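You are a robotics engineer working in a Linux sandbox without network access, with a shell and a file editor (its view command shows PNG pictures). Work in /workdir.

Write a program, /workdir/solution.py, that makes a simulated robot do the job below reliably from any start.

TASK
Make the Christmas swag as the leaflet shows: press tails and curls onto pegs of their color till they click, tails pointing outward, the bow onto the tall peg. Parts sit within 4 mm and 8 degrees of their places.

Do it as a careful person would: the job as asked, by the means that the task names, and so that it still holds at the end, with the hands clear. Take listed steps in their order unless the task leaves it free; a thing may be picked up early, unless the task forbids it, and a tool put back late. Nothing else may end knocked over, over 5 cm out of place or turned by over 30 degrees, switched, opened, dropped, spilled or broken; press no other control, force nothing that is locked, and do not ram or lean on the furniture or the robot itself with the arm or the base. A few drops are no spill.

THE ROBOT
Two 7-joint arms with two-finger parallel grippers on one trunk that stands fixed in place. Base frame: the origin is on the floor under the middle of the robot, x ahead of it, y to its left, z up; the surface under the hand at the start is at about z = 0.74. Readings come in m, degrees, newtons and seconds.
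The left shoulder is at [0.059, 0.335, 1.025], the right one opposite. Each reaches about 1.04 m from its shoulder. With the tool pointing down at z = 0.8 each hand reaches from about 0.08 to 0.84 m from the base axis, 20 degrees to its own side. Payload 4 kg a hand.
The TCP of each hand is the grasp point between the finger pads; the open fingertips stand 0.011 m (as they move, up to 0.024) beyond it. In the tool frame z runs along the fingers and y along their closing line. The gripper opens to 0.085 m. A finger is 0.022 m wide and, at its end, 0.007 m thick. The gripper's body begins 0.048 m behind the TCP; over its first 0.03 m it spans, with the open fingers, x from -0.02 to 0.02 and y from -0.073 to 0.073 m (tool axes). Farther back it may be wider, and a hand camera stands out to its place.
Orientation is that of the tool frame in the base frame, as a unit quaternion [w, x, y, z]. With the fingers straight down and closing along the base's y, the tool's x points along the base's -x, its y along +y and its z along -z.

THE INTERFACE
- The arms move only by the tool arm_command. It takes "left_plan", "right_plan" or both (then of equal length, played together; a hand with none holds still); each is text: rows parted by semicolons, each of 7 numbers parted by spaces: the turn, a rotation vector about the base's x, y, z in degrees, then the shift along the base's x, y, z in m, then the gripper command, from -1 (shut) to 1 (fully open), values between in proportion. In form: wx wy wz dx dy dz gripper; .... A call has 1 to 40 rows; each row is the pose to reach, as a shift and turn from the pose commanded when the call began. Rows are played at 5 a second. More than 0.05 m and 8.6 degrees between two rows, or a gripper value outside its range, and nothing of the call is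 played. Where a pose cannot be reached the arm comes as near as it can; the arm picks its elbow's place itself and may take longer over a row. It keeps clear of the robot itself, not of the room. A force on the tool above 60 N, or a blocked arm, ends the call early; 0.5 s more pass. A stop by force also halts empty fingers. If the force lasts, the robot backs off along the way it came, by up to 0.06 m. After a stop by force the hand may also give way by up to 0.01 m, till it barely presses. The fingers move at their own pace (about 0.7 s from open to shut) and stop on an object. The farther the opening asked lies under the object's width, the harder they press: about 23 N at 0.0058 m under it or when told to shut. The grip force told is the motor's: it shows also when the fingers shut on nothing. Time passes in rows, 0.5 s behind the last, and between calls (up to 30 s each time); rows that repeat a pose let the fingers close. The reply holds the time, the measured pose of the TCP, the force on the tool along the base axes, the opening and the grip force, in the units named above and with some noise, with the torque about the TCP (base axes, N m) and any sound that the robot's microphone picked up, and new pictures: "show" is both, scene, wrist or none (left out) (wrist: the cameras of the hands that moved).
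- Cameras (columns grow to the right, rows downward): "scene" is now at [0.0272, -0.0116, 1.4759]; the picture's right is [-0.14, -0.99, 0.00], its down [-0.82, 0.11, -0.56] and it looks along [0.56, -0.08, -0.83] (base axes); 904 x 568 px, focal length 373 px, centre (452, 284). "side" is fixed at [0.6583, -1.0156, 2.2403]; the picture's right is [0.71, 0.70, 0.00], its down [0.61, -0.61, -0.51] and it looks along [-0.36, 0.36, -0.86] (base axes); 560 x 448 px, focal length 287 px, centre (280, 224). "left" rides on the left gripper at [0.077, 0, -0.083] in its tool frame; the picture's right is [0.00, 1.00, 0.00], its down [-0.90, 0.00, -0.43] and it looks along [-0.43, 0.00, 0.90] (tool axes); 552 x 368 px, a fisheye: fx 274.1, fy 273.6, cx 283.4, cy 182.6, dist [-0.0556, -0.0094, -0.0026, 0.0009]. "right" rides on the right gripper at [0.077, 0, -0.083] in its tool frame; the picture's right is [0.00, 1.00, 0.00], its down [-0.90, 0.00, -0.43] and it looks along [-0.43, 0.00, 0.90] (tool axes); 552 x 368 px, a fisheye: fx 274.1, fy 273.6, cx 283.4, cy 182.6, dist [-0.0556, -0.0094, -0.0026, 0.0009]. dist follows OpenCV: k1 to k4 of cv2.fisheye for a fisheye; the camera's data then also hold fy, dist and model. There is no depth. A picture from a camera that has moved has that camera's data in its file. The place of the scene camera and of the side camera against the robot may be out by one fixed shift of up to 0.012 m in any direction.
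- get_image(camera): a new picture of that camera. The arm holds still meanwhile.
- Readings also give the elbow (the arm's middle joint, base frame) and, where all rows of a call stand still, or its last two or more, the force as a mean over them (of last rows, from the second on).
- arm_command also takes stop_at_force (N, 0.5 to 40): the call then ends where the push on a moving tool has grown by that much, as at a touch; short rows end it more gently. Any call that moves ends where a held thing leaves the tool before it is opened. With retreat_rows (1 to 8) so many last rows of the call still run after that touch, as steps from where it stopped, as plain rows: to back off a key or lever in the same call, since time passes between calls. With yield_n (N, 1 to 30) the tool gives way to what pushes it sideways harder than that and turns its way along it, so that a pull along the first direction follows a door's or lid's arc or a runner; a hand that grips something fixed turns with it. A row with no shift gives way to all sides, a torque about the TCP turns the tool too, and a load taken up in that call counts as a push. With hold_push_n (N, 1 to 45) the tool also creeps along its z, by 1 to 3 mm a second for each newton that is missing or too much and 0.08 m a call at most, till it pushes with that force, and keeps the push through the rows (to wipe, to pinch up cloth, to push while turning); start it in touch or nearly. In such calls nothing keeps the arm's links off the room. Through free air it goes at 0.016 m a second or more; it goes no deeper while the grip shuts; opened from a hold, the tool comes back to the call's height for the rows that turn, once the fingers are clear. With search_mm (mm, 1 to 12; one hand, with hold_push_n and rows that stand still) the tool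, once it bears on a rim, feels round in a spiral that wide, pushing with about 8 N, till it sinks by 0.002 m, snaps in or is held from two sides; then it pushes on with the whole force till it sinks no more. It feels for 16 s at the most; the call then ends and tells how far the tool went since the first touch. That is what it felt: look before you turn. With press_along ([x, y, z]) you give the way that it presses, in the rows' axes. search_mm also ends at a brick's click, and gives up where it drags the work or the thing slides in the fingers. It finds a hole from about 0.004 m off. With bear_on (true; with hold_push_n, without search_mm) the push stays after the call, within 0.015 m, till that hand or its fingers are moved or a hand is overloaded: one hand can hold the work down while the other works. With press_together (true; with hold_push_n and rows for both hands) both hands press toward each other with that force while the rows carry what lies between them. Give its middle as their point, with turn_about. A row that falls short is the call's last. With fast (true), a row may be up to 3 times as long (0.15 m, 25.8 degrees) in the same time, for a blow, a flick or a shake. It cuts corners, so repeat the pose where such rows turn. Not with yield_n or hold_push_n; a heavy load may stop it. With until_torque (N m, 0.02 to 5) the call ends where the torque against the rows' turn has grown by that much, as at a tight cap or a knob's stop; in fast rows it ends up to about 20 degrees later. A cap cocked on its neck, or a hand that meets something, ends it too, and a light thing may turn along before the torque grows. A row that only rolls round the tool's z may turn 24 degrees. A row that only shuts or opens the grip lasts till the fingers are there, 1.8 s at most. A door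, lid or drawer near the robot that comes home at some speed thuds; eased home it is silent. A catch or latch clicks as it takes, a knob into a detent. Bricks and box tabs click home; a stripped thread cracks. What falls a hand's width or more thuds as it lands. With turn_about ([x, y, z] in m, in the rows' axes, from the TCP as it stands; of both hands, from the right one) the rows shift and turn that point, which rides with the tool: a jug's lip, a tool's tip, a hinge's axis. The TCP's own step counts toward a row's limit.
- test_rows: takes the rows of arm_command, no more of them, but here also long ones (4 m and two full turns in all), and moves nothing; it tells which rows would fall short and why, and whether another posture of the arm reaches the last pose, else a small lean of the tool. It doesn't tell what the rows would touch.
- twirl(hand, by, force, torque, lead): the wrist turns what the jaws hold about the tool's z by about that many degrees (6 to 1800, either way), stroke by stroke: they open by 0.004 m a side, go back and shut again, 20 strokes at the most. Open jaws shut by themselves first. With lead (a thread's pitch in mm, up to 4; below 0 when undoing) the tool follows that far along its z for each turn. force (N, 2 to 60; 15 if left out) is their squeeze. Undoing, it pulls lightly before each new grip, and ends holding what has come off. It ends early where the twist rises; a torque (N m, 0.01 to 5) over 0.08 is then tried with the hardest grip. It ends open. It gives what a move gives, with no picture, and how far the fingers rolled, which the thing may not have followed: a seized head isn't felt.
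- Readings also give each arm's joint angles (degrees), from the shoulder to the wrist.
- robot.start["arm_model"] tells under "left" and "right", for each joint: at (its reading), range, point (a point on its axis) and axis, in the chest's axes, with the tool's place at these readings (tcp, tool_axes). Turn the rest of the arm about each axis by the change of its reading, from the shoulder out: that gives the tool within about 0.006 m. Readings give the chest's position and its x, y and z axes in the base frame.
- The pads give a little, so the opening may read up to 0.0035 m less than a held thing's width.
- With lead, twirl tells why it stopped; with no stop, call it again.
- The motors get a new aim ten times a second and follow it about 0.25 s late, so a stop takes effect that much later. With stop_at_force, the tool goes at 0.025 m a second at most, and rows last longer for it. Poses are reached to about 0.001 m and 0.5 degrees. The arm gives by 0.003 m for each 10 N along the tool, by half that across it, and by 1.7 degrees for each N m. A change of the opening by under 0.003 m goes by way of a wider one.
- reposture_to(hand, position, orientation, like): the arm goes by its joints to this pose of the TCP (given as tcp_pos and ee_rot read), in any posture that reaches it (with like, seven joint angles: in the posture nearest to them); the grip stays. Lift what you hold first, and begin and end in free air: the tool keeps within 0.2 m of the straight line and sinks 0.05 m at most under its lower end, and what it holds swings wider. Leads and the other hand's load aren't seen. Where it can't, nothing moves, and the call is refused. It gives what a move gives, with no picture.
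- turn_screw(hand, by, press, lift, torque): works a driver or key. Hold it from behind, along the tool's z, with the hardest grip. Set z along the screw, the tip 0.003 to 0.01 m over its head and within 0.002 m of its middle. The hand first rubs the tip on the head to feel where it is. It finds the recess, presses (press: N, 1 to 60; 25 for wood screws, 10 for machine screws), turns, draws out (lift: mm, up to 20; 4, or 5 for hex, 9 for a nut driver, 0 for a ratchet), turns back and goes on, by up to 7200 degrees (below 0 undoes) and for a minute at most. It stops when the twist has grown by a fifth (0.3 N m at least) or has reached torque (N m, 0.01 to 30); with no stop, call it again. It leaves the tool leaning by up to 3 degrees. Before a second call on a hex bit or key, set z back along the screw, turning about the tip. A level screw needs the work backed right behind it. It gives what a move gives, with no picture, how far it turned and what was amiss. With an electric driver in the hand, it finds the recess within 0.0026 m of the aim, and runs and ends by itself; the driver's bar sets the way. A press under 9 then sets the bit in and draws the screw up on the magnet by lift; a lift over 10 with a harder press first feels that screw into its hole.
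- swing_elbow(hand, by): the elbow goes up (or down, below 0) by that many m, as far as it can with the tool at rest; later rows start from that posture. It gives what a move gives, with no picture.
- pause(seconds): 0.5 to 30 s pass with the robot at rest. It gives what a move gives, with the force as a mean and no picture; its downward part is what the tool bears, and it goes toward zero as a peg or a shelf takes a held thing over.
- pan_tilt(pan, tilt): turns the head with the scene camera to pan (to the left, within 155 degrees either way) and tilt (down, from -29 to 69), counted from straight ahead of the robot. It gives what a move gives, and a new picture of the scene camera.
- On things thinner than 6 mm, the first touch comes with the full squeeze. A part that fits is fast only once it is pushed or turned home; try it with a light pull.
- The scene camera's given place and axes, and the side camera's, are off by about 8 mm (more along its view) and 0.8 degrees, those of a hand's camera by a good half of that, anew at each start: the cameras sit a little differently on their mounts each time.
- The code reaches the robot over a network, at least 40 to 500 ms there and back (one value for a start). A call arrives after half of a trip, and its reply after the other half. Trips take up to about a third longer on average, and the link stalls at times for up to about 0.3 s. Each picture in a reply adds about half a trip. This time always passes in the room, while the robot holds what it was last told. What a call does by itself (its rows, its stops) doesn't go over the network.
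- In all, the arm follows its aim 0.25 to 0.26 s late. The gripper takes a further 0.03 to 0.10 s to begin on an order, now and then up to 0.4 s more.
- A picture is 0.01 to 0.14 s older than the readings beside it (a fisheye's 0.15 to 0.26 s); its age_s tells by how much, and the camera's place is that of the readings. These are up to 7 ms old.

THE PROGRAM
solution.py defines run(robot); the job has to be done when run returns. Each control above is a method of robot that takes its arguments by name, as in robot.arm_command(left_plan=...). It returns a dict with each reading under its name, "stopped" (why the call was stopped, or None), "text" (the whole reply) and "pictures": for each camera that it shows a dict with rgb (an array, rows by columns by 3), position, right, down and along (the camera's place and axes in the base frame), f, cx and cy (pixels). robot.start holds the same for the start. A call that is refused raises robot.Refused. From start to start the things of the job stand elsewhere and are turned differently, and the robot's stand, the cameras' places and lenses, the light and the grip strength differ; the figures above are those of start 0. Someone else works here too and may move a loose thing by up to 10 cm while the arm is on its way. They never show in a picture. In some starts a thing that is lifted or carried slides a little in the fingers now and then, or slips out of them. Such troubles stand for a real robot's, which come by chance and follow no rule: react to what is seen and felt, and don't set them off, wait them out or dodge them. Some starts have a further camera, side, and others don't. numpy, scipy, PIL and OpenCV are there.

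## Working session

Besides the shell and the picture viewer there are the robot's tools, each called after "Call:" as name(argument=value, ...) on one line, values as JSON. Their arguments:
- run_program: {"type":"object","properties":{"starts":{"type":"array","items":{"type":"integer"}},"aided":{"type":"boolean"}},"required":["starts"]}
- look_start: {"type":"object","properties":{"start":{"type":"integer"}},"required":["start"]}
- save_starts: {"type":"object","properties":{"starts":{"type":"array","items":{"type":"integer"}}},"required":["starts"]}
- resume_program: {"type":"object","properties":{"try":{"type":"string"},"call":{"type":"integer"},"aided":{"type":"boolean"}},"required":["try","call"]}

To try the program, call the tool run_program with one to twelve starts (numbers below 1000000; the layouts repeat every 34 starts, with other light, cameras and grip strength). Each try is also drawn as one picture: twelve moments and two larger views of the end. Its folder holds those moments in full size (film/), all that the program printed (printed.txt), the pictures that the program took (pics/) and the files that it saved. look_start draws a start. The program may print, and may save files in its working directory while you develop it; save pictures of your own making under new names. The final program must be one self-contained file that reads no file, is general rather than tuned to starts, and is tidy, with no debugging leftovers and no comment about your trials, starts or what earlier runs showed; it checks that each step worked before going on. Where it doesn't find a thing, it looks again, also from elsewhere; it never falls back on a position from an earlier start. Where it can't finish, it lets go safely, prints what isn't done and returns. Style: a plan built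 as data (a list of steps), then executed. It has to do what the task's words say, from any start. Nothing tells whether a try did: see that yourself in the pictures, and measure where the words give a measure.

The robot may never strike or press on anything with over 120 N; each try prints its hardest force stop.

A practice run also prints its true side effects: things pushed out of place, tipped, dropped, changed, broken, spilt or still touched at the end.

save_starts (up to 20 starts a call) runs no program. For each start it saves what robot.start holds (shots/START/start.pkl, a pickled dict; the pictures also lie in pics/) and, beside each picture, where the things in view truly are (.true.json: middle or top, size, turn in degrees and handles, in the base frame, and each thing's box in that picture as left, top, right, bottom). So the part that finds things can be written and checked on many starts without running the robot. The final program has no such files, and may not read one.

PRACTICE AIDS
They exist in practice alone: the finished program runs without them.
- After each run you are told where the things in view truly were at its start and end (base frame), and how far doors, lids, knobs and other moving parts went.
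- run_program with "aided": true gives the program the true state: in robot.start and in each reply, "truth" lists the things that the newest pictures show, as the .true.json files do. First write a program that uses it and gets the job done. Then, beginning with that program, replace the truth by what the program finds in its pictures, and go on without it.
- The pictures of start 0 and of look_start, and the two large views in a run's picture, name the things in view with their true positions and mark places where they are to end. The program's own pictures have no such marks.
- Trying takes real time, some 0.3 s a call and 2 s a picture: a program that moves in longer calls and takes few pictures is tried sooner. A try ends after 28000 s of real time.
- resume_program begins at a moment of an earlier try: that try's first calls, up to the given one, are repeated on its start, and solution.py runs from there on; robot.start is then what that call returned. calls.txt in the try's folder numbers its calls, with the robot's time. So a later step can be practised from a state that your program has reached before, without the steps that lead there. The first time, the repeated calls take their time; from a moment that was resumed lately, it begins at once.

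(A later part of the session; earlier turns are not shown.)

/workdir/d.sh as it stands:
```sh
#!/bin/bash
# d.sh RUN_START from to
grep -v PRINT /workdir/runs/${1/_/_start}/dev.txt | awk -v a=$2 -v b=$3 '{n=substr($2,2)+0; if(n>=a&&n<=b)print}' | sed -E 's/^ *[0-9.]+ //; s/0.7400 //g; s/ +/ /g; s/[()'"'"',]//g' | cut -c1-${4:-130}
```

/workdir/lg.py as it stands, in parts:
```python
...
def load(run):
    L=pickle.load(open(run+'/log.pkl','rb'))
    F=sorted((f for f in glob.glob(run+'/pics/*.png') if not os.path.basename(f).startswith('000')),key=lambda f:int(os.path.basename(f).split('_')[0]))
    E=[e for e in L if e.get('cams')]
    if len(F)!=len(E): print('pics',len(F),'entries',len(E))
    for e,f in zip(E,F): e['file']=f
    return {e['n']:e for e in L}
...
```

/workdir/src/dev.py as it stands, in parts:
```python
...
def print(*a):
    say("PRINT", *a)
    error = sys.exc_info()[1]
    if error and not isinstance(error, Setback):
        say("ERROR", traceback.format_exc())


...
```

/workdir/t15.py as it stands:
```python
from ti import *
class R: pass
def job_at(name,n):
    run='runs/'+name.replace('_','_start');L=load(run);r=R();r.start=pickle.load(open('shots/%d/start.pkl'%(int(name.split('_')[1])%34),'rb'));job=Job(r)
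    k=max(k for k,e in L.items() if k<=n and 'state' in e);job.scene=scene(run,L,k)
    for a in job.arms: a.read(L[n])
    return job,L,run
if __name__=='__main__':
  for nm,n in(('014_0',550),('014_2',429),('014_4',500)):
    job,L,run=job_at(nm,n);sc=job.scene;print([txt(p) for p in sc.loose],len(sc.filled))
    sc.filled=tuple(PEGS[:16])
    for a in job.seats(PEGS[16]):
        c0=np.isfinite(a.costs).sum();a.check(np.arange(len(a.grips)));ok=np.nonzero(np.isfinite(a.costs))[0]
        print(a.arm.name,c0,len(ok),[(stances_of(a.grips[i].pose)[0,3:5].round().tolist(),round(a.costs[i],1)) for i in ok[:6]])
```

```bash
cd /workdir && for s in 35 38 45 49 53 56 59 60 61 62 65 67; do echo "== $s"; grep -A30 "STEP press a bow" runs/021_start$s/dev.txt | cut -c1-170 | head -24; done | head -150
```

```text
== 35
1503.7 #675 STEP press a bow onto the tall peg at -0.160, +0.000
1514.6 #680   choose r bow(0.7236 -0.3719 0.7400 y-57.3 t0) s0.92 c1.2 tw [141. 235.] ln 10.0 10.0 
1528.5 #687   held w0.0224 (-0.0000 -0.0020 -0.0010 y-0.1 t0)
1535.3 #690   frame None (0.4672 0.0400 0.7400 y-87.6 t0) (-0.0000 -0.0020 -0.0010 y-0.1 t0)
1539.2 #692   frame None (0.4672 0.0400 0.7400 y-87.6 t0) (-0.0000 -0.0020 -0.0010 y-0.1 t0)
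1547.0 #696   sought (0.4672 0.0400 0.7400 y-87.6 t0)
1555.4 #699   frame None (0.4672 0.0400 0.7400 y-87.6 t0) (-0.0000 -0.0020 -0.0010 y-0.1 t0)
1562.2 #702   sought (0.4672 0.0400 0.7400 y-87.6 t0)
1571.6 #706   frame None (0.4672 0.0400 0.7400 y-87.6 t0) (-0.0000 -0.0020 -0.0010 y-0.1 t0)
1579.4 #710   sought (0.4672 0.0400 0.7400 y-87.6 t0)
1579.4 #710 SETBACK the tall peg is not to be seen
1579.4 #710 PRINT press a bow onto the tall peg at -0.160, +0.000: the tall peg is not to be seen
1598.3 #718   set down bow(0.6938 -0.3491 0.7398 y-134.5 t0) s0.00
1608.4 #723 stock 1 short {}
1619.5 #728   choose r bow(0.6959 -0.3476 0.7400 y-134.1 t0) s0.90 c0.5 tw [133. 141.] ln -0.0 -0.0 
1633.4 #735   held w0.0300 (0.0003 0.0000 0.0008 y-1.7 t2)
1639.8 #738   frame None (0.4681 0.0410 0.7400 y-87.3 t0) (0.0003 0.0000 0.0008 y-1.7 t2)
1643.8 #740   frame True (0.4691 0.0416 0.7400 y-87.2 t0) (0.0003 0.0000 0.0008 y-1.7 t2)
1649.6 #743   frame None (0.4691 0.0416 0.7400 y-87.2 t0) (0.0003 0.0000 0.0008 y-1.7 t2)
1655.8 #747   frame True (0.4695 0.0423 0.7400 y-87.3 t0) (0.0003 0.0000 0.0008 y-1.7 t2)
1661.6 #751   frame True (0.4702 0.0392 0.7400 y-87.0 t0) (0.0003 0.0000 0.0008 y-1.7 t2)
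1671.6 #757   SNAP 19 touches 3
1671.6 #757 STEP clear the hands
1678.5 #760 PRINT All parts clicked onto their pegs.
== 38
1220.1 #612 STEP press a bow onto the tall peg at -0.160, +0.000
1225.6 #615   choose r bow(0.8809 -0.3204 0.7400 y86.6 t0) s0.88 c8.5 tw [186. 120.] ln 30.0 30.0 STAGE (0.7520 -0.3760 0.7400 y135.0 t0)
1238.7 #622   held w0.0223 (-0.0000 -0.0008 0.0005 y-0.0 t0)
1252.0 #629   set down 
1258.1 #632   choose r bow(0.7525 -0.3764 0.7400 y135.1 t0) s0.91 c0.9 tw [225. 136.] ln 10.0 10.0 
1270.8 #639   held w0.0298 (-0.0009 0.0000 0.0008 y0.2 t0)
1278.6 #643   frame None (0.5045 0.0464 0.7400 y-88.6 t0) (-0.0009 0.0000 0.0008 y0.2 t0)
1282.3 #645   frame None (0.5045 0.0464 0.7400 y-88.6 t0) (-0.0009 0.0000 0.0008 y0.2 t0)
1288.7 #648   sought (0.5045 0.0464 0.7400 y-88.6 t0)
1298.4 #651   frame True (0.5027 0.0462 0.7400 y-89.1 t0) (-0.0009 0.0000 0.0008 y0.2 t0)
1303.8 #654   frame None (0.5027 0.0462 0.7400 y-89.1 t0) (-0.0009 0.0000 0.0008 y0.2 t0)
1313.8 #660   SNAP 19 touches 1
1313.8 #660 STEP clear the hands
1319.8 #663 PRINT All parts clicked onto their pegs.
== 45
1855.3 #878 STEP press a bow onto the tall peg at -0.160, +0.000
1861.7 #881   choose r bow(0.8561 -0.4019 0.7400 y-18.5 t0) s0.93 c8.5 tw [197. 163.] ln 30.0 30.0 STAGE (0.7080 -0.4820 0.7400 y0.0 t0)
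1874.9 #888   held w0.0303 (0.0010 -0.0000 -0.0004 y-0.0 t0)
1887.1 #894   set down 
1890.8 #896   choose r bow(0.7066 -0.4818 0.7400 y0.3 t0) s0.92 c1.0 tw [167. 316.] ln -0.0 -0.0 
1903.2 #903   held w0.0301 (0.0016 -0.0000 -0.0017 y-0.1 t0)
1909.5 #906   frame None (0.4503 -0.0841 0.7400 y-89.3 t0) (0.0016 -0.0000 -0.0017 y-0.1 t0)
1913.0 #908   frame None (0.4503 -0.0841 0.7400 y-89.3 t0) (0.0016 -0.0000 -0.0017 y-0.1 t0)
1920.1 #912   sought (0.4503 -0.0841 0.7400 y-89.3 t0)
1928.0 #915   frame None (0.4503 -0.0841 0.7400 y-89.3 t0) (0.0016 -0.0000 -0.0017 y-0.1 t0)
1935.2 #918   sought (0.4503 -0.0841 0.7400 y-89.3 t0)
1943.8 #921   frame True (0.4460 -0.0831 0.7400 y-90.2 t0) (0.0016 -0.0000 -0.0017 y-0.1 t0)
1950.1 #924   frame None (0.4460 -0.0831 0.7400 y-90.2 t0) (0.0016 -0.0000 -0.0017 y-0.1 t0)
1960.0 #930   SNAP 19 touches 1
1960.0 #930 STEP clear the hands
1965.8 #932 PRINT All parts clicked onto their pegs.
== 49
1330.5 #656 STEP press a bow onto the tall peg at -0.160, +0.000
1336.2 #659   choose r bow(0.8496 -0.1796 0.7400 y-89.3 t0) s0.89 c3.4 tw [193. 245.] ln 30.0 30.0 
1349.2 #666   held w0.0222 (0.0000 0.0039 0.0011 y0.0 t0)
1356.0 #669   frame None (0.4778 0.0670 0.7400 y-89.2 t0) (0.0000 0.0039 0.0011 y0.0 t0)
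1360.6 #671   frame None (0.4778 0.0670 0.7400 y-89.2 t0) (0.0000 0.0039 0.0011 y0.0 t0)
1368.2 #675   sought (0.4778 0.0670 0.7400 y-89.2 t0)
1377.7 #679   frame None (0.4778 0.0670 0.7400 y-89.2 t0) (0.0000 0.0039 0.0011 y0.0 t0)
1385.2 #683   sought (0.4778 0.0670 0.7400 y-89.2 t0)
1394.4 #687   frame None (0.4778 0.0670 0.7400 y-89.2 t0) (0.0000 0.0039 0.0011 y0.0 t0)
1402.1 #691   sought (0.4778 0.0670 0.7400 y-89.2 t0)
1402.1 #691 SETBACK the tall peg is not to be seen
1402.1 #691 PRINT press a bow onto the tall peg at -0.160, +0.000: the tall peg is not to be seen
1419.3 #698   set down bow(0.6777 -0.3286 0.7411 y-135.1 t1) s0.00
1429.4 #703 stock 1 short {}
1439.3 #708   choose r bow(0.6749 -0.3265 0.7400 y-136.3 t0) s0.90 c0.7 tw [133. 140.] ln 10.0 10.0 
1451.7 #715   held w0.0299 (-0.0025 0.0000 -0.0011 y-0.2 t0)
1457.9 #718   frame None (0.4763 0.0673 0.7400 y-89.7 t0) (-0.0025 0.0000 -0.0011 y-0.2 t0)
1461.4 #720   frame True (0.4750 0.0668 0.7400 y-89.7 t0) (-0.0025 0.0000 -0.0011 y-0.2 t0)
1467.0 #723   frame None (0.4750 0.0668 0.7400 y-89.7 t0) (-0.0025 0.0000 -0.0011 y-0.2 t0)
1476.9 #729   SNAP 19 touches 1
1476.9 #729 STEP clear the hands
1483.2 #732 PRINT All parts clicked onto their pegs.
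== 53
1352.1 #566 STEP press a bow onto the tall peg at -0.160, +0.000
1359.8 #569   choose r bow(0.8787 -0.3034 0.7400 y-89.7 t0) s0.90 c3.4 tw [182. 240.] ln 30.0 30.0 
1375.1 #576   held w0.0225 (0.0000 0.0002 -0.0004 y0.0 t1)
1382.4 #579   frame None (0.5052 -0.0173 0.7400 y-90.2 t0) (0.0000 0.0002 -0.0004 y0.0 t1)
1387.0 #581   frame None (0.5052 -0.0173 0.7400 y-90.2 t0) (0.0000 0.0002 -0.0004 y0.0 t1)
1395.2 #584   sought (0.5052 -0.0173 0.7400 y-90.2 t0)
1404.5 #587   frame None (0.5052 -0.0173 0.7400 y-90.2 t0) (0.0000 0.0002 -0.0004 y0.0 t1)
1411.8 #590   sought (0.5052 -0.0173 0.7400 y-90.2 t0)
1421.6 #593   frame True (0.5073 -0.0172 0.7400 y-89.5 t0) (0.0000 0.0002 -0.0004 y0.0 t1)
1429.3 #596   frame None (0.5073 -0.0172 0.7400 y-89.5 t0) (0.0000 0.0002 -0.0004 y0.0 t1)
1441.4 #602   SNAP 19 touches 1
1441.4 #602 STEP clear the hands
1447.9 #604 PRINT All parts clicked onto their pegs.
== 56
1317.4 #607 STEP press a bow onto the tall peg at -0.160, +0.000
1324.2 #610   choose r bow(0.8329 -0.1606 0.7400 y-50.4 t0) s0.92 c6.5 tw [147.  26.] ln 30.0 30.0 
1338.9 #617   held w0.0223 (0.0000 0.0010 0.0006 y0.0 t0)
1347.4 #621   frame None (0.4157 0.1165 0.7400 y93.8 t0) (0.0000 0.0010 0.0006 y0.0 t0)
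1352.0 #623   frame None (0.4157 0.1165 0.7400 y93.8 t0) (0.0000 0.0010 0.0006 y0.0 t0)
1360.9 #627   sought (0.4157 0.1165 0.7400 y93.8 t0)
1372.0 #631   frame None (0.4157 0.1165 0.7400 y93.8 t0) (0.0000 0.0010 0.0006 y0.0 t0)
1381.1 #635   sought (0.4157 0.1165 0.7400 y93.8 t0)
1392.5 #639   frame True (0.4147 0.1171 0.7400 y94.3 t0) (0.0000 0.0010 0.0006 y0.0 t0)
1398.8 #642   frame None (0.4147 0.1171 0.7400 y94.3 t0) (0.0000 0.0010 0.0006 y0.0 t0)
1410.4 #648   SNAP 19 touches 1
1410.4 #648 STEP clear the hands
1418.5 #651 PRINT All parts clicked onto their pegs.
== 59
1209.0 #583 STEP press a bow onto the tall peg at -0.160, +0.000
1214.5 #586   choose r bow(0.8201 -0.3816 0.7400 y-96.6 t0) s0.89 c1.7 tw [184. 235.] ln 20.0 20.0 
1227.5 #593   held w0.0222 (0.0000 0.0047 0.0002 y0.2 t0)
1235.4 #597   frame None (0.4821 -0.0633 0.7400 y-91.0 t0) (0.0000 0.0031 0.0004 y-0.9 t1)
1238.8 #599   frame None (0.4821 -0.0633 0.7400 y-91.0 t0) (0.0000 0.0031 0.0004 y-0.9 t1)
1245.4 #602   sought (0.4821 -0.0633 0.7400 y-91.0 t0)
1253.3 #605   frame None (0.4821 -0.0633 0.7400 y-91.0 t0) (0.0000 0.0031 0.0004 y-0.9 t1)
1259.4 #608   sought (0.4821 -0.0633 0.7400 y-91.0 t0)
1267.1 #611   frame None (0.4821 -0.0633 0.7400 y-91.0 t0) (0.0000 0.0031 0.0004 y-0.9 t1)
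1273.0 #614   sought (0.4821 -0.0633 0.7400 y-91.0 t0)
1273.0 #614 SETBACK the tall peg is not to be seen
1273.0 #614 PRINT press a bow onto the tall peg at -0.160, +0.000: the tall peg is not to be seen
1290.4 #621   set down bow(0.6703 -0.4012 0.7410 y-134.7 t0) s0.00
1296.6 #624 stock 1 short {}
1303.3 #627   choose r bow(0.6684 -0.4000 0.7400 y-134.8 t0) s0.91 c0.1 tw [129. 136.] ln -0.0 -0.0 
1316.5 #634   held w0.0299 (-0.0017 0.0000 -0.0001 y0.1 t0)
1322.6 #637   frame None (0.4829 -0.0639 0.7400 y-90.8 t0) (-0.0017 0.0000 -0.0001 y0.1 t0)
1326.5 #639   frame True (0.4814 -0.0641 0.7400 y-90.8 t0) (-0.0017 0.0000 -0.0001 y0.1 t0)
1332.4 #642   frame None (0.4814 -0.0641 0.7400 y-90.8 t0) (-0.0017 0.0000 -0.0001 y0.1 t0)
1343.0 #648   SNAP 19 touches 1
1343.0 #648 STEP clear the hands
1348.2 #650 PRINT All parts clicked onto their pegs.
== 60
1230.5 #610 STEP press a bow onto the tall peg at -0.160, +0.000
1235.8 #613   choose r bow(0.8153 -0.1423 0.7400 y-157.5 t0) s0.91 c2.5 tw [170. 139.] ln 20.0 20.0 
1248.5 #620   held w0.0299 (-0.0004 0.0000 0.0023 y0.5 t0)
1254.7 #623   frame None (0.5101 0.1383 0.7400 y-89.3 t0) (-0.0004 0.0000 0.0023 y0.5 t0)
1258.2 #625   frame True (0.5099 0.1361 0.7400 y-89.3 t0) (-0.0004 0.0000 0.0023 y0.5 t0)
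1263.9 #628   frame None (0.5099 0.1361 0.7400 y-89.3 t0) (-0.0004 0.0000 0.0023 y0.5 t0)
1273.7 #634   SNAP 19 touches 1
1273.7 #634 STEP clear the hands
1280.0 #637 PRINT All parts clicked onto their pegs.
== 61
1421.2 #602 STEP press a bow onto the tall peg at -0.160, +0.000
1428.0 #605   choose r bow(0.8073 -0.2300 0.7400 y-96.2 t0) s0.88 c1.7 tw [197. 242.] ln 20.0 20.0 
1443.1 #612   held w0.0226 (-0.0000 -0.0009 -0.0002 y0.0 t1)
1450.5 #615   frame None (0.4841 0.0684 0.7400 y-90.9 t0) (-0.0000 -0.0009 -0.0002 y0.0 t1)
1454.6 #617   frame None (0.4841 0.0684 0.7400 y-90.9 t0) (-0.0000 -0.0009 -0.0002 y0.0 t1)
1463.2 #621   sought (0.4841 0.0684 0.7400 y-90.9 t0)
1472.4 #624   frame None (0.4841 0.0684 0.7400 y-90.9 t0) (-0.0000 -0.0009 -0.0002 y0.0 t1)
1479.8 #627   sought (0.4841 0.0684 0.7400 y-90.9 t0)
```

```bash
cd /workdir && cat lg.py | head -30; python3 - <<'E'
import pickle,numpy as np
L=pickle.load(open('runs/021_start45/log.pkl','rb'))
for e in L:
    if 236<=e['n']<=262:
        print(e['n'],e.get('tags')[-2:],e['right_tcp_pos'],e['right_contact_force'],e['right_ft_torque'],(e.get('stopped') or '')[:70])
for e in L:
    if 'state' in e and 60<=e['n']<=420:
        j=[np.round(p[1][:2,3],3).tolist()+[round(float(np.degrees(np.arccos(p[1][2,2]))))] for p in e['state']['loose'] if p[0].startswith('jute')]
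        if 'last' not in dir() or j!=last: print(e['n'],j)
        last=j
E
./d.sh 021_45 261 420
```

```text
# helpers to replay logged pictures of dev runs
from t3 import *
import json,glob
def load(run):
    L=pickle.load(open(run+'/log.pkl','rb'))
    F=sorted((f for f in glob.glob(run+'/pics/*.png') if not os.path.basename(f).startswith('000')),key=lambda f:int(os.path.basename(f).split('_')[0]))
    E=[e for e in L if e.get('cams')]
    if len(F)!=len(E): print('pics',len(F),'entries',len(E))
    for e,f in zip(E,F): e['file']=f
    return {e['n']:e for e in L}
def scene_of(st):
    sc=Scene.__new__(Scene);sc.table,sc.leaflet,sc.frame=st['table'],st['leaflet'],st['frame'].copy()
    sc.filled=tuple(Peg(*p) for p in st['filled']);sc.loose=[Part(*p) for p in st["loose"]];sc.lost_at=None;return sc
def view_of(run,L,n):
    e=L[n];st=e['state'];c=st['arm'];p=dict(e['cams'][c]);p['rgb']=cv2.imread(e['file'])[...,::-1]
    v=View(p);v.tool=st['tool'];v.hidden=[carry(v.tool,box_points(b,0.01)) for b in hand_boxes(st["opening"])]
    hold=st['hold'] and Hold(*st['hold'][:3])

    return v.mounted(st['mount'],st['table']),scene_of(st),hold
def drawn(v,sc=None):
    im=np.clip(v.rgb*200,0,255).astype(np.uint8)[...,::-1].copy()
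    e=cv2.morphologyEx(v.clear,cv2.MORPH_GRADIENT,np.ones((2,2)))>0;im[e]=(255,255,0)
    if sc:
        for peg in PEGS:
            cv2.circle(im,tuple(np.int32(v.project(carry(sc.frame,(peg.x,peg.y,DISC_Z))))),2,(255,0,255),-1)
    return im
236 ('pick_up', 'picture') [0.2773, -0.6158, 0.7733] [0.1, -0.6, 0.0] [-0.01, -0.04, 0.0] 
237 ('mount', 'pick_up') [0.2769, -0.6155, 0.7932] [0.6, -0.6, -0.8] [-0.01, -0.01, 0.01] 
238 ('press_on', 'travel') [0.3368, -0.3561, 0.8887] [-0.2, -1.0, -0.3] [0.06, 0.0, 0.0] 
239 ('press_on', 'travel') [0.4214, 0.0152, 0.8886] [0.1, 0.4, 0.4] [-0.01, -0.04, -0.03] 
240 ('press_on', 'travel') [0.4478, 0.1283, 0.8876] [-0.5, 0.5, 0.9] [0.01, -0.01, -0.02] 
241 ('press_on', 'picture') [0.4481, 0.1292, 0.8878] [0.8, 0.5, -0.2] [0.04, -0.01, -0.01] 
242 ('mount', 'press_on') [0.448, 0.1277, 0.8434] [-0.1, 0.4, 0.3] [0.03, -0.01, -0.02] stopped in row 12 (right hand): the force on the tool changed by as mu
243 ('regroup', 'rise') [0.4469, 0.1281, 0.936] [0.3, 0.4, -0.1] [-0.02, 0.0, -0.02] 
244 ('set_down', 'travel') [0.3386, 0.2481, 0.9366] [0.1, -0.2, 0.1] [-0.03, 0.0, 0.04] 
245 ('set_down', 'picture') [0.3386, 0.2479, 0.9365] [0.9, -0.2, -0.6] [-0.02, -0.01, 0.0] 
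246 ('put_aside', 'set_down') [0.3289, 0.2663, 0.8365] [-1.3, 1.0, 1.8] [-0.03, -0.03, 0.0] stopped in row 7 (right hand): the arm was blocked (hand on something 
247 ('regroup', 'rise') [0.3288, 0.2659, 0.9375] [-0.2, 0.0, 0.9] [-0.03, 0.03, -0.02] 
248 ('set_down', 'travel') [0.339, 0.2491, 0.9368] [0.2, 0.3, -0.5] [0.0, 0.01, -0.04] 
249 ('set_down', 'picture') [0.3392, 0.2491, 0.937] [0.1, -0.1, 0.0] [0.02, -0.01, -0.02] 
250 ('put_aside', 'set_down') [0.3281, 0.268, 0.8356] [-0.9, 1.3, 2.5] [-0.04, -0.05, -0.01] stopped in row 7 (right hand): the arm was blocked (hand on something 
251 ('regroup', 'rise') [0.3275, 0.267, 0.9371] [-0.3, 1.3, -1.0] [0.01, 0.01, 0.02] 
252 ('set_down', 'travel') [0.34, 0.2491, 0.9381] [-0.3, -0.4, 1.3] [-0.02, 0.01, -0.01] 
253 ('set_down', 'picture') [0.3399, 0.249, 0.9377] [0.2, -0.3, -0.6] [-0.03, 0.02, 0.01] 
254 ('put_aside', 'set_down') [0.3262, 0.2691, 0.8343] [-0.4, 1.0, 2.0] [-0.02, -0.01, 0.04] stopped in row 7 (right hand): the arm was blocked (hand on something 
255 ('regroup', 'rise') [0.3269, 0.2682, 0.9373] [-1.1, -0.1, -0.4] [0.02, -0.01, -0.01] 
256 ('set_down', 'travel') [0.3394, 0.2485, 0.9381] [-0.6, 0.2, 0.1] [-0.02, 0.04, -0.02] 
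257 ('set_down', 'picture') [0.3394, 0.2486, 0.9374] [-0.2, -0.2, 0.1] [-0.02, 0.04, -0.02] 
258 ('put_aside', 'set_down') [0.3396, 0.2494, 0.8026] [-0.3, -0.7, 5.1] [0.02, -0.01, 0.0] 
259 ('put_aside', 'set_down') [0.3394, 0.249, 0.8027] [-0.3, 0.6, 1.7] [0.01, -0.02, 0.01] stopped in row 3 (right hand): the force on the tool changed by as muc
260 ('set_down', 'let_go') [0.3394, 0.2484, 0.8029] [0.6, 0.2, 0.1] [0.0, 0.01, -0.01] 
261 ('set_down', 'let_go') [0.34, 0.2484, 0.8377] [-0.1, 0.1, -1.4] [-0.01, 0.07, -0.01] 
262 ('travel', 'park') [0.4768, 0.0084, 1.0567] [0.1, -0.8, 0.7] [0.02, 0.03, 0.05] 
60 []
71 [[0.428, 0.218, 90]]
80 [[0.406, 0.24, 0]]
82 [[0.406, 0.24, 0], [0.689, 0.383, 0], [0.579, 0.421, 0]]
84 [[0.406, 0.24, 0], [0.688, 0.383, 0], [0.579, 0.421, 0], [0.78, 0.442, 0]]
86 [[0.406, 0.24, 0], [0.688, 0.383, 0], [0.579, 0.421, 0], [0.779, 0.441, 0]]
90 [[0.406, 0.24, 0], [0.688, 0.383, 0], [0.58, 0.421, 0], [0.779, 0.441, 0]]
158 [[0.688, 0.383, 0], [0.58, 0.421, 0], [0.779, 0.441, 0]]
269 [[0.688, 0.383, 0], [0.58, 0.421, 0], [0.779, 0.441, 0], [0.335, 0.263, 0]]
279 [[0.689, 0.383, 0], [0.58, 0.421, 0], [0.779, 0.441, 0], [0.335, 0.263, 0]]
281 [[0.689, 0.383, 0], [0.58, 0.421, 0], [0.779, 0.441, 0]]
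359 [[0.689, 0.383, 0], [0.58, 0.421, 0], [0.78, 0.442, 0]]
374 [[0.689, 0.383, 0], [0.579, 0.421, 0], [0.78, 0.442, 0]]
#261 set down str0.3458 0.2544 0.7681 y45.2 t0 s0.00
#329 identify [jut] [ 0.866 -0.413] jut0.7811 -0.5250 0.8501 y127.8 t115 s0.18 lv0.88
#355 identify [jut] [0.78 0.327] jut0.7804 0.3292 0.8369 y26.7 t29 s0.25 lv0.88
#365 identify [jut] [0.764 0.308] jut0.7785 0.3185 y-65.9 t0 s0.14 lv0.88
#380 stock 14 short {jute curl: 1}
#395 identify [str] [0.375 0.289] str0.3438 0.2522 0.7694 y48.3 t20 s0.87 lv0.90
#395 choose l str0.3438 0.2522 0.7694 y48.3 t20 s0.87 c6.9 tw [229. 154.] ln -20.0 -0.0 STAGE 0.3890 0.4920 y0.0 t0
#406 weight 0.14
#406 held w0.0162 0.0028 0.0000 -0.0079 y-0.2 t1
#413 set down 
#415 choose l str0.3901 0.4914 y0.4 t0 s0.93 c0.5 tw [155. 299.] ln -0.0 -0.0 
```

View /workdir/runs/021_start45/film.png

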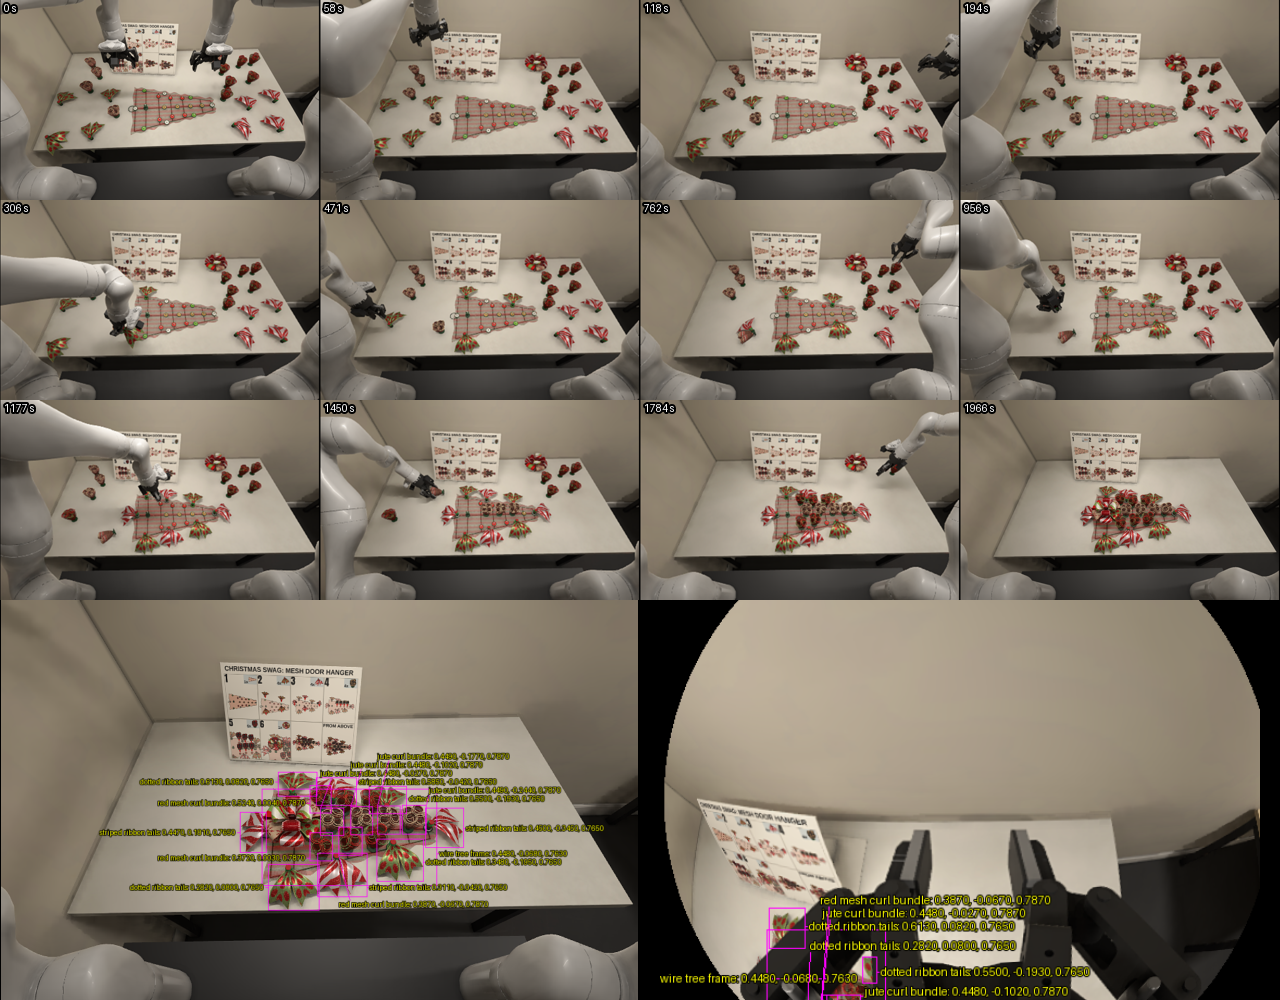

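```bash
cd /workdir && grep -l " pop" runs/*/dev.txt; grep -h -B3 -A3 " pop" runs/02*/dev.txt runs/018*/dev.txt| cut -c1-200 | head -40; grep -n "lost_at" src/*.py ex/x17.py t15.py lg.py; cat ed.py; cat ex/x17.py; cat ck.py
```

```text
runs/020_start5/dev.txt
1607.9 #721   choose NONE red(0.4617 -0.1128 0.8136 y57.9 t172) s0.47
1607.9 #721   RESCUE l c12.1 w52+8 [ 8  2 12] [ 15 -30 180]
1638.2 #732   held w0.0556 (-0.0004 -0.0001 0.0001 y0.1 t0)
1648.5 #735 !! arm_command None pop, pop, thud []
1651.4 #737 !! arm_command None pop, pop []
1657.1 #740   set down red(0.5505 0.1941 0.8301 y-122.5 t172) s0.00
1667.2 #745   frame False (0.4042 -0.1106 0.7400 y105.1 t0) None
1679.2 #752   identify ['red'] [0.549 0.2  ] red(0.5121 0.1912 0.8320 y47.5 t27) s0.54 lv0.93
src/p4_world.py:260:        self.filled, self.loose, self.lost_at, self.bare_frame = (), [], None, look_of((), 0.0025)
src/p4_world.py:293:        if self.lost_at is not None:
src/p5_job.py:163:        scene.lost_at = before[:3, 3]
src/p5_job.py:193:        if scene.lost_at is not None:
src/p5_job.py:194:            self.search(scene.lost_at, 0.34, 0.1)
src/p5_job.py:204:        scene.lost_at = None
src/p5_job.py:213:        scene.lost_at = part.middle
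src/p5_job.py:223:            scene.lost_at = None
src/p5_job.py:285:        if scene.lost_at is not None or not scene.named(name):
src/p5_job.py:322:            scene.lost_at = part.middle
src/p5_job.py:418:            scene.lost_at = seat[:3, 3]
src/p5_job.py:438:        scene.lost_at = seat[:3, 3]
src/p5_job.py:466:            self.scene.lost_at = arm.tool[:3, 3]
lg.py:13:    sc.filled=tuple(Peg(*p) for p in st['filled']);sc.loose=[Part(*p) for p in st["loose"]];sc.lost_at=None;return sc
def edit(p,*pairs):
    p='/workdir/src/'+p;s=open(p).read()
    for a,b in zip(pairs[::2],pairs[1::2]):
        assert s.count(a)==1,(p,a[:70],s.count(a))
        s=s.replace(a,b)
    open(p,'w').write(s)
def between(p,start,end,new):
    p='/workdir/src/'+p;s=open(p).read();i=s.index(start);j=s.index(end,i+1) if end else len(s)
    open(p,'w').write(s[:i]+new+s[j:])
KEYS = {(0.5066, 0.1967, 1.04): 0, (0.4565, 0.2949, 1.0722): 1, (0.4889, 0.2376, 1.0659): 2, (0.4871, 0.2407, 1.0579): 3, (0.4869, 0.2416, 1.0001): 4, (0.4494, 0.0963, 1.0716): 5, (0.4743, 0.2659, 1.0664): 6, (0.5077, 0.4133, 1.0384): 7, (0.4953, 0.2237, 1.0505): 8, (0.437, 0.1429, 1.0729): 9, (0.5289, 0.369, 1.0573): 10, (0.5114, 0.1839, 1.0349): 11, (0.5201, 0.4448, 1.0639): 12, (0.5208, 0.1553, 1.0): 13, (0.5057, 0.1995, 1.0137): 14, (0.5087, 0.4412, 1.069): 15, (0.5205, 0.3499, 1.0301): 16, (0.5055, 0.1991, 0.9851): 17, (0.5231, 0.1474, 0.9792): 18, (0.4817, 0.2516, 1.0456): 19, (0.4914, 0.2318, 1.0508): 20, (0.4567, 0.2948, 1.0492): 21, (0.4279, 0.3355, 1.0815): 22, (0.4702, 0.2727, 1.0364): 23, (0.4992, 0.2149, 0.9791): 24, (0.5271, 0.1322, 0.999): 25, (0.5008, 0.3581, 1.0073): 26, (0.525, 0.3426, 0.9821): 27, (0.4891, 0.2372, 1.0194): 28, (0.4382, 0.1393, 1.0646): 29, (0.4762, 0.2616, 1.0732): 30, (0.4244, 0.1769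, 1.0725): 31, (0.4962, 0.2206, 0.9956): 32, (0.4298, 0.1633, 1.0561): 33}

TAILS, CURLS, REDS = {"dot": 0.35, "str": 0.35}, {"jut": 0.35, "red": 0.35}, {"red": 0.4}
DROPS = {0: TAILS, 2: TAILS, 30: TAILS, 17: CURLS, 29: CURLS, 9: CURLS, 5: REDS, 13: REDS, 21: REDS}
_plan, _press, _follow = plan_for, Job.press_on, Arm.roam


def plan_for(job):
    here = np.array(job.robot.start["left_tcp_pos"])
    s = KEYS[min(KEYS, key=lambda k: np.linalg.norm(here - k))]
    LAST.update(layout=s, rng=np.random.default_rng(s + 2000), p=DROPS.get(s, {}))
    say("LAYOUT", s, LAST["p"])
    return _plan(job)


def press_on(job, arm, peg, seat):
    first = arm.hold.name == "bow" and not LAST.get("bow")
    LAST["drop"] = LAST["rng"].random() < LAST["p"].get(arm.hold.name[:3], 0) or first
    LAST["bow"] = LAST.get("bow") or first
    return _press(job, arm, peg, seat)


def follow(arm, stances, wary=False):
    if LAST.get("drop") and arm.hold and len(stances) > 5:
        LAST["drop"] = False
        k = LAST["rng"].integers(1, len(stances) - 2)
        _follow(arm, stances[:k])
        hold, arm.hold = arm.hold, None
        arm.asked = hold.width + 0.02
        _follow(arm, stances[k:k + 3])
        arm.fingers(0)
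        say("  DROPPED", hold.name, np.round(arm.tool[:3, 3], 3), arm.opening)
        if arm.opening > 0.005:
            arm.fingers(WIDEST)
            arm.fingers(0)
        raise Setback(f"the {hold.name} slipped out of the fingers")
    return _follow(arm, stances, wary)


Job.press_on, Arm.roam = press_on, follow
# ck.py RUN : setbacks and clicks of each start
import sys,glob,re
for r in sorted(glob.glob('/workdir/runs/%s_start*'%sys.argv[1])):
    t=open(r+'/dev.txt').read()
    print(r.split('start')[1],'snaps',t.count('SNAP'),'pecks',sum(int(x) for x in re.findall(r'touches (\d+)',t)),'stage',t.count('STAGE'),'resc',t.count('RESCUE'),'id',t.count('identify'),'w',re.findall(r'weight (\S+)',t),'ERR'*t.count('ERROR'),[('#'+n+' '+re.sub(r'the |\d+|;.*','',x)[:38]) for n,x in re.findall(r'#(\d+) SETBACK (.*)',t)][:8])
```

```bash
cd /workdir && cat src/p1_shapes.py; head -30 src/p0_maps.py | cut -c1-130
```

```text
# Heights over the table, in m.
TABLE_Z = 0.74
CARRY_Z = TABLE_Z + 0.115
TABLE_SIZE = np.array([0.70, 1.39])
WALL_GAP = 0.02
DISC_Z = 0.008
PIN_LENGTH = 0.011
LEAFLET_LEAN = 29.0
SEAT_Z = {"green": DISC_Z, "white": DISC_Z, "tan": DISC_Z, "red": DISC_Z, "tall": 0.036}

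# The pegs in the frame's own axes (x runs to the tip), each with the heading that the leaflet
# gives the part on it.
Peg = namedtuple("Peg", "colour x y heading")
PEGS = [Peg(colour, x / 1000, y / 1000, heading) for colour, places in {
    "green": [(-170, 123.3, 80), (-170, -123.3, -80), (105, 58.6, 80), (105, -58.6, -80)],
    "white": [(-220, 0, 180), (-47, 94.4, 80), (-47, -94.4, -80), (220, 0, 0)],
    "tan": [(-55, 0, 0), (20, 0, 0), (95, 0, 0), (162, 0, 0)],
    "red": [(-85, 76, 0), (-85, -76, 0), (-15, 61, 0), (-15, -61, 0), (55, 56, 0), (55, -56, 0)],
    "tall": [(-160, 0, 0)],
}.items() for x, y, heading in places]
PART_FOR = {"green": "dotted tail", "white": "striped tail", "tan": "jute curl", "red": "red curl", "tall": "bow"}

# Colours, as shares of the table's white.
PALETTE = {
    "r": (0.64, 0.16, 0.16), "d": (0.43, 0.09, 0.10), "w": (0.86, 0.81, 0.83),
    "g": (0.43, 0.49, 0.27), "l": (0.54, 0.66, 0.34), "t": (0.70, 0.58, 0.49),
    "_": (1.0, 1.0, 1.0), "a": (0.80, 0.80, 0.80), "k": (0.42, 0.40, 0.40),
    "f": (0.78, 0.58, 0.55), "m": (0.40, 0.24, 0.22),
    "j": (0.43, 0.30, 0.26), "p": (0.58, 0.35, 0.32), "s": (0.63, 0.51, 0.48), "b": (0.55, 0.44, 0.37),
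    "e": (0.54, 0.19, 0.15), "o": (0.44, 0.30, 0.20), "i": (0.42, 0.27, 0.24), "v": (0.43, 0.37, 0.26),
}
PLASTIC = (0.13, 0.23, 0.16)
PEG_COLOURS = {"green": (0.45, 0.75, 0.22), "white": (1.0, 1.0, 1.0), "tan": (0.85, 0.65, 0.35),
               "red": (0.95, 0.18, 0.15), "tall": PLASTIC}


# ---------------------------------------------------------------- poses (4 x 4 matrices)

def shift(x=0.0, y=0.0, z=0.0):
    pose = np.eye(4)
    pose[:3, 3] = x, y, z
    return pose


def turn(x=0.0, y=0.0, z=0.0):
    """The turn by a rotation vector given in degrees."""
    pose = np.eye(4)
    pose[:3, :3] = cv2.Rodrigues(np.radians([x, y, z]))[0]
    return pose


def carry(pose, points):
    return np.asarray(points) @ pose[:3, :3].T + pose[:3, 3]


def carry_each(poses, points):
    return (poses[:, :3, :3] @ points.T + poses[:, :3, 3:]).swapaxes(1, 2)


def unit(vectors):
    return vectors / (np.linalg.norm(vectors, axis=-1, keepdims=True) + 1e-12)


def angle_between(one, other):
    return np.degrees(np.arccos(np.clip((unit(one) * unit(other)).sum(-1), -1, 1)))


def heading(pose):
    return np.degrees(np.arctan2(pose[1, 0], pose[0, 0]))


def tilt(pose):
    return np.degrees(np.arccos(np.clip(pose[2, 2], -1, 1)))


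def apart(one, other):
    return np.linalg.norm(one[:2, 3] - other[:2, 3])


def wrapped(angle, period=360):
    return (angle + period / 2) % period - period / 2


# ---------------------------------------------------------------- what the things look like

def span(low, high, step):
    return np.linspace(low, high, max(2, int(np.ceil(abs(high - low) / step)) + 1))


def grid(*axes):
    return np.stack(np.meshgrid(*axes, indexing="ij"), -1).reshape(-1, len(axes))


def lathe(profile, step):
    """Points on the surface of revolution through the (radius, height) pairs of profile."""
    rings = []
    for start, end in zip(profile, profile[1:]):
        for radius, z in np.linspace(start, end, len(span(0, np.hypot(*np.subtract(end, start)), step))):
            angle = span(0, 2 * np.pi, step / max(radius, step))[:-1]
            rings.append(np.c_[radius * np.cos(angle), radius * np.sin(angle), np.full(len(angle), z)])
    return np.concatenate(rings)


def painted(points, colour):
    return np.c_[points, np.broadcast_to(colour, points.shape)]


def placed(look, pose):
    return np.c_[carry(pose, look[:, :3]), look[:, 3:]]


def letters(text):
    return np.array([list(row) for row in text.split()])


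def nearest_of(mask):
    return tuple(ndimage.distance_transform_edt(~mask, return_distances=False, return_indices=True))


def sheet(cells, pitch, step):
    """Turn a letter map into flat points about its middle, with their colours."""
    filled = cells != "."
    colours = np.array([[PALETTE[c.lower()] for c in row] for row in cells[nearest_of(filled)]])
    middle = (np.array(cells.shape) - 1) / 2
    places = grid(*(span(-0.5, size - 0.5, step / pitch) for size in cells.shape))
    places = places[ndimage.map_coordinates(filled * 1.0, places.T, order=1, mode="grid-constant") > 0.45]
    colour = [ndimage.map_coordinates(colours[..., c], places.T, order=1, mode="nearest") for c in range(3)]
    return (places - middle) * pitch, np.transpose(colour)


def tail_look(text, step):
    flat, colour = sheet(letters(text), 0.0025, step)
    flat[:, 0] += 0.0475
    arch = np.interp(np.hypot(*flat.T), [0.012, 0.035, 0.05, 0.065, 0.08, 0.1],
                     [0.028, 0.031, 0.029, 0.023, 0.014, 0.003])
    return np.concatenate([
        np.c_[flat, arch, colour],
        painted(lathe([(0, 0), (0.008, 0), (0.008, 0.02)], step), PLASTIC),
        painted(lathe([(0.0085, 0.02), (0.0085, 0.032), (0.007, 0.032)], step), (0.18, 0.36, 0.2)),
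        painted(lathe([(0.0068, 0.033), (0.0068, 0.034), (0, 0.034)], step), (0.77, 0.22, 0.24))])


def curl_look(bands, inside, rims, step):
    """A round foot and four banded rolls that lean outward, two of them a little higher."""
    pieces = [painted(lathe([(0, 0), (0.017, 0), (0.017, 0.003), (0.0065, 0.003), (0.0065, 0.014)], step), PLASTIC)]
    for corner, top, rim in zip([(1, 1), (-1, 1), (-1, -1), (1, -1)], 2 * (0.0775, 0.069), 2 * rims):
        profile = [(0.006, 0.012), (0.012, 0.028), (0.0145, 0.048), (0.0155, top - 0.004)]
        wall = lathe(profile, step)
        band = np.int32(np.interp(wall[:, 2], [0.012, top - 0.004], [0, len(bands) - 0.01]))
        roll = np.concatenate([painted(wall, np.array([PALETTE[c] for c in bands])[band]),
                               painted(lathe([(radius - 0.0025, z) for radius, z in profile], step), PALETTE[inside]),
                               painted(lathe([profile[-1], (0.0155, top), (0.0105, top)], step), PALETTE[rim])])
        slope = 0.0124 * np.array(corner) / (top - 0.008)
        roll[:, :3] += np.c_[np.outer(roll[:, 2] - 0.008, slope), -roll[:, :2] @ slope]
        pieces.append(roll)
    return np.concatenate(pieces)


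def bow_look(step):
    """Capitals in the bow's map are the upper loops; the lower ones run on beneath them."""
    cells = letters(BOW_MAP)
    upper = np.char.isupper(cells)
    flat, colour = sheet(np.where(upper, cells[nearest_of(np.char.islower(cells))], cells), 0.003, step)
    lower = np.c_[flat, np.interp(np.hypot(*flat.T), [0, 0.055, 0.07, 0.08], [0.03, 0.042, 0.039, 0.03]), colour]
    flat, colour = sheet(np.where(upper, cells, "."), 0.003, step)
    z = np.interp(np.hypot(*flat.T), [0.015, 0.04, 0.055], [0.06, 0.073, 0.066])
    knot = (abs(flat[:, 0]) < 0.011) & (abs(flat[:, 1]) < 0.015)
    z[knot] = 0.076 + 0.013 * np.sqrt(1 - (flat[knot, 0] / 0.0115) ** 2)
    return np.concatenate([lower, np.c_[flat, z, colour]])


def leaflet_look(step):
    """The printed face; the origin is the middle of its lower edge."""
    flat, colour = sheet(letters(LEAFLET_MAP), 0.01, step)
    face = np.c_[np.zeros(len(flat)), -flat[:, 1], 0.15 - flat[:, 0]]
    return np.c_[carry(turn(y=LEAFLET_LEAN), face), colour]


def frame_outline(step, margin=0.0):
    flat = grid(span(-0.236 - margin, 0.243 + margin, step), span(-0.152 - margin, 0.152 + margin, step))
    return flat[abs(flat[:, 1]) < margin + np.interp(flat[:, 0], [-0.236, 0.243], [0.152, 0.034])]


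def peg_look(colour, step):
    seat = SEAT_Z[colour]
    post = [(0.006, DISC_Z), (0.006, seat - 0.003), (0.009, seat - 0.003), (0.009, seat), (0.003, seat)]
    return np.concatenate([
        painted(lathe([(0.013, DISC_Z - 0.003), (0.013, DISC_Z), (0.0109, DISC_Z)], step), PLASTIC),
        painted(lathe([(0.0102, DISC_Z), (0.003, DISC_Z)] + (post if seat > DISC_Z else []), step),
                PEG_COLOURS[colour]),
        painted(lathe([(0.0023, seat), (0.0023, seat + PIN_LENGTH), (0, seat + PIN_LENGTH)], step), PALETTE["w"])])


def seat_of(peg):
    """The pose, in the frame's axes, of a part that sits on this peg."""
    return shift(peg.x, peg.y, SEAT_Z[peg.colour]) @ turn(z=peg.heading)


def cap_look(colour, step):
    """What shows where a peg is when a tail sits on it."""
    look = look_of(PART_FOR[colour], step)
    return placed(look[np.hypot(look[:, 0], look[:, 1]) < 0.016], shift(z=DISC_Z))


def frame_look(filled, step):
    flat = frame_outline(step)
    pieces = [painted(np.c_[flat, np.full(len(flat), 0.002)], PALETTE["f"])]
    pieces += [peg_look(peg.colour, step) + (peg.x, peg.y, 0, 0, 0, 0) for peg in PEGS]
    return np.concatenate(pieces + [placed(look_of(PART_FOR[peg.colour], step), seat_of(peg)) for peg in filled])


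@lru_cache(None)
def look_of(name, step):
    """A thing's surface as rows of x, y, z, red, green, blue, about step apart.

    The frame goes by the tuple of its pegs that already bear a part.
    """
    if isinstance(name, tuple):
        return frame_look(name, step)
    if name in PEG_COLOURS:
        return peg_look(name, step)
    return {"dotted tail": partial(tail_look, DOTTED_MAP),
            "striped tail": partial(tail_look, STRIPED_MAP),
            "jute curl": partial(curl_look, "jjjjjjjppsp", "j", "bb"),
            "red curl": partial(curl_look, "eeeooeeeooe", "i", "ev"),
            "green cap": partial(cap_look, "green"), "white cap": partial(cap_look, "white"),
            "bow": bow_look, "leaflet": leaflet_look}[name](step)


# ---------------------------------------------------------------- the room that things take up

def drums(*sizes):
    """Points on upright drums, each given as (x, y, radius, bottom, top)."""
    return np.concatenate([lathe([(0, low), (radius, low), (radius, top), (0, top)], 0.0014) + (x, y, 0)
                           for x, y, radius, low, top in sizes])


def leaflet_bulk():
    flat = grid(span(-0.004, 0.19, 0.0014), span(-0.212, 0.212, 0.0014))
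    return np.c_[flat, np.clip((flat[:, 0] + 0.004) / np.tan(np.radians(LEAFLET_LEAN)), 0, 0.265)]


def leaflet_tiles():
    """The corners of small pieces that make up the leaflet's face."""
    return [carry(turn(y=LEAFLET_LEAN), grid([0], [y, y + 0.054], [z, z + 0.062]))
            for y, z in grid(np.arange(-4, 4) * 0.054, np.arange(5) * 0.062 - 0.005)]


def frame_bulk():
    flat = frame_outline(0.0014)
    return np.concatenate([np.c_[flat, np.full(len(flat), 0.005)], drums((-0.24, 0, 0.02, 0, 0.005))])


LEAFLET_BULK, LEAFLET_TILES, FRAME_BULK = leaflet_bulk(), leaflet_tiles(), frame_bulk()
PEG_ROOM = drums((0, 0, 0.045, 0, PIN_LENGTH))
TAIL_BULK = np.concatenate([drums((0, 0, 0.009, 0, 0.034)), look_of("dotted tail", 0.0013)[:, :3] + (0, 0, 0.001)])
CURL_BULK = drums((0, 0, 0.017, 0, 0.014), (0, 0, 0.026, 0.014, 0.078))
BOW_BULK = drums((0, 0, 0.016, 0, 0.093), (0, 0, 0.077, 0.008, 0.048), (0, 0, 0.055, 0.048, 0.074))
DOTTED_MAP = """
....................................................
.......................r....r.......................
......................ggrrrggg......................
.....................gggggggrgg.....................
....................gggrrggrrrgg....................
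...................gggrrgggrrrggg...................
..................ggggrrggggrrrggg..................
.................grrgrrggggggrrgrrgg................
................rrrrggggggggggggrrrr................
...............rrrrggggggggggggggrrrr...............
.............grrrrrggggrrggrrggggrrrrrg.............
............ggrrrrggggrrrggrrrggggrrrrgg............
...........ggrrrrgggggrrrggrrrgggggrrrrgg...........
..........ggggggggrrggrrrggrrrggrrgggggggg..........
.........ggggggggrrrggrrrggrrrrgrrrrggggggg.........
........ggggggggrrrrggrrrggrrrggrrrrrggggggg........
.......ggggggggrrrrrggrrrgggrrggrrrrrgggggggg.......
......gggggggggrrrrrggrrggggrgggrrrrrggggggggg......
.....gggrrrrgggrrrrrggggggggggggrrrrrgggrrrrggg.....
.....grrrrrrggggrrrggggggggggggggrrrggggrrrrrrg.....
....ggrrrrrrggggggggggggggggggggggggggggrrrrrrrg....
....grrrrrrrggggggggggggggggggggggggggggrrrrrrrg....
...ggrrrrrrggggggggrggggggggggggrggggggggrrrrrrgg...
...ggrrrrrgggrggggrrrrggg..ggggrrrggggrgggrrrrrgg...
...ggggggggrrrrgggrrrrggg..gggrrrrgggrrrrggggggggg..
..ggggggggrrrrrggrrrrrggg..gggrrrrrggrrrrrgggggggg..
..ggggggggrrrrrrgrrrrrrgg..ggrrrrrrgrrrrrrrggggggg..
..gggggg.grrrrrrgrrrrrrgg...ggrrrrrgrrrrrrr.gggggg..
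.............rrgggrrrrgg....ggrrrrgggrr.............
```

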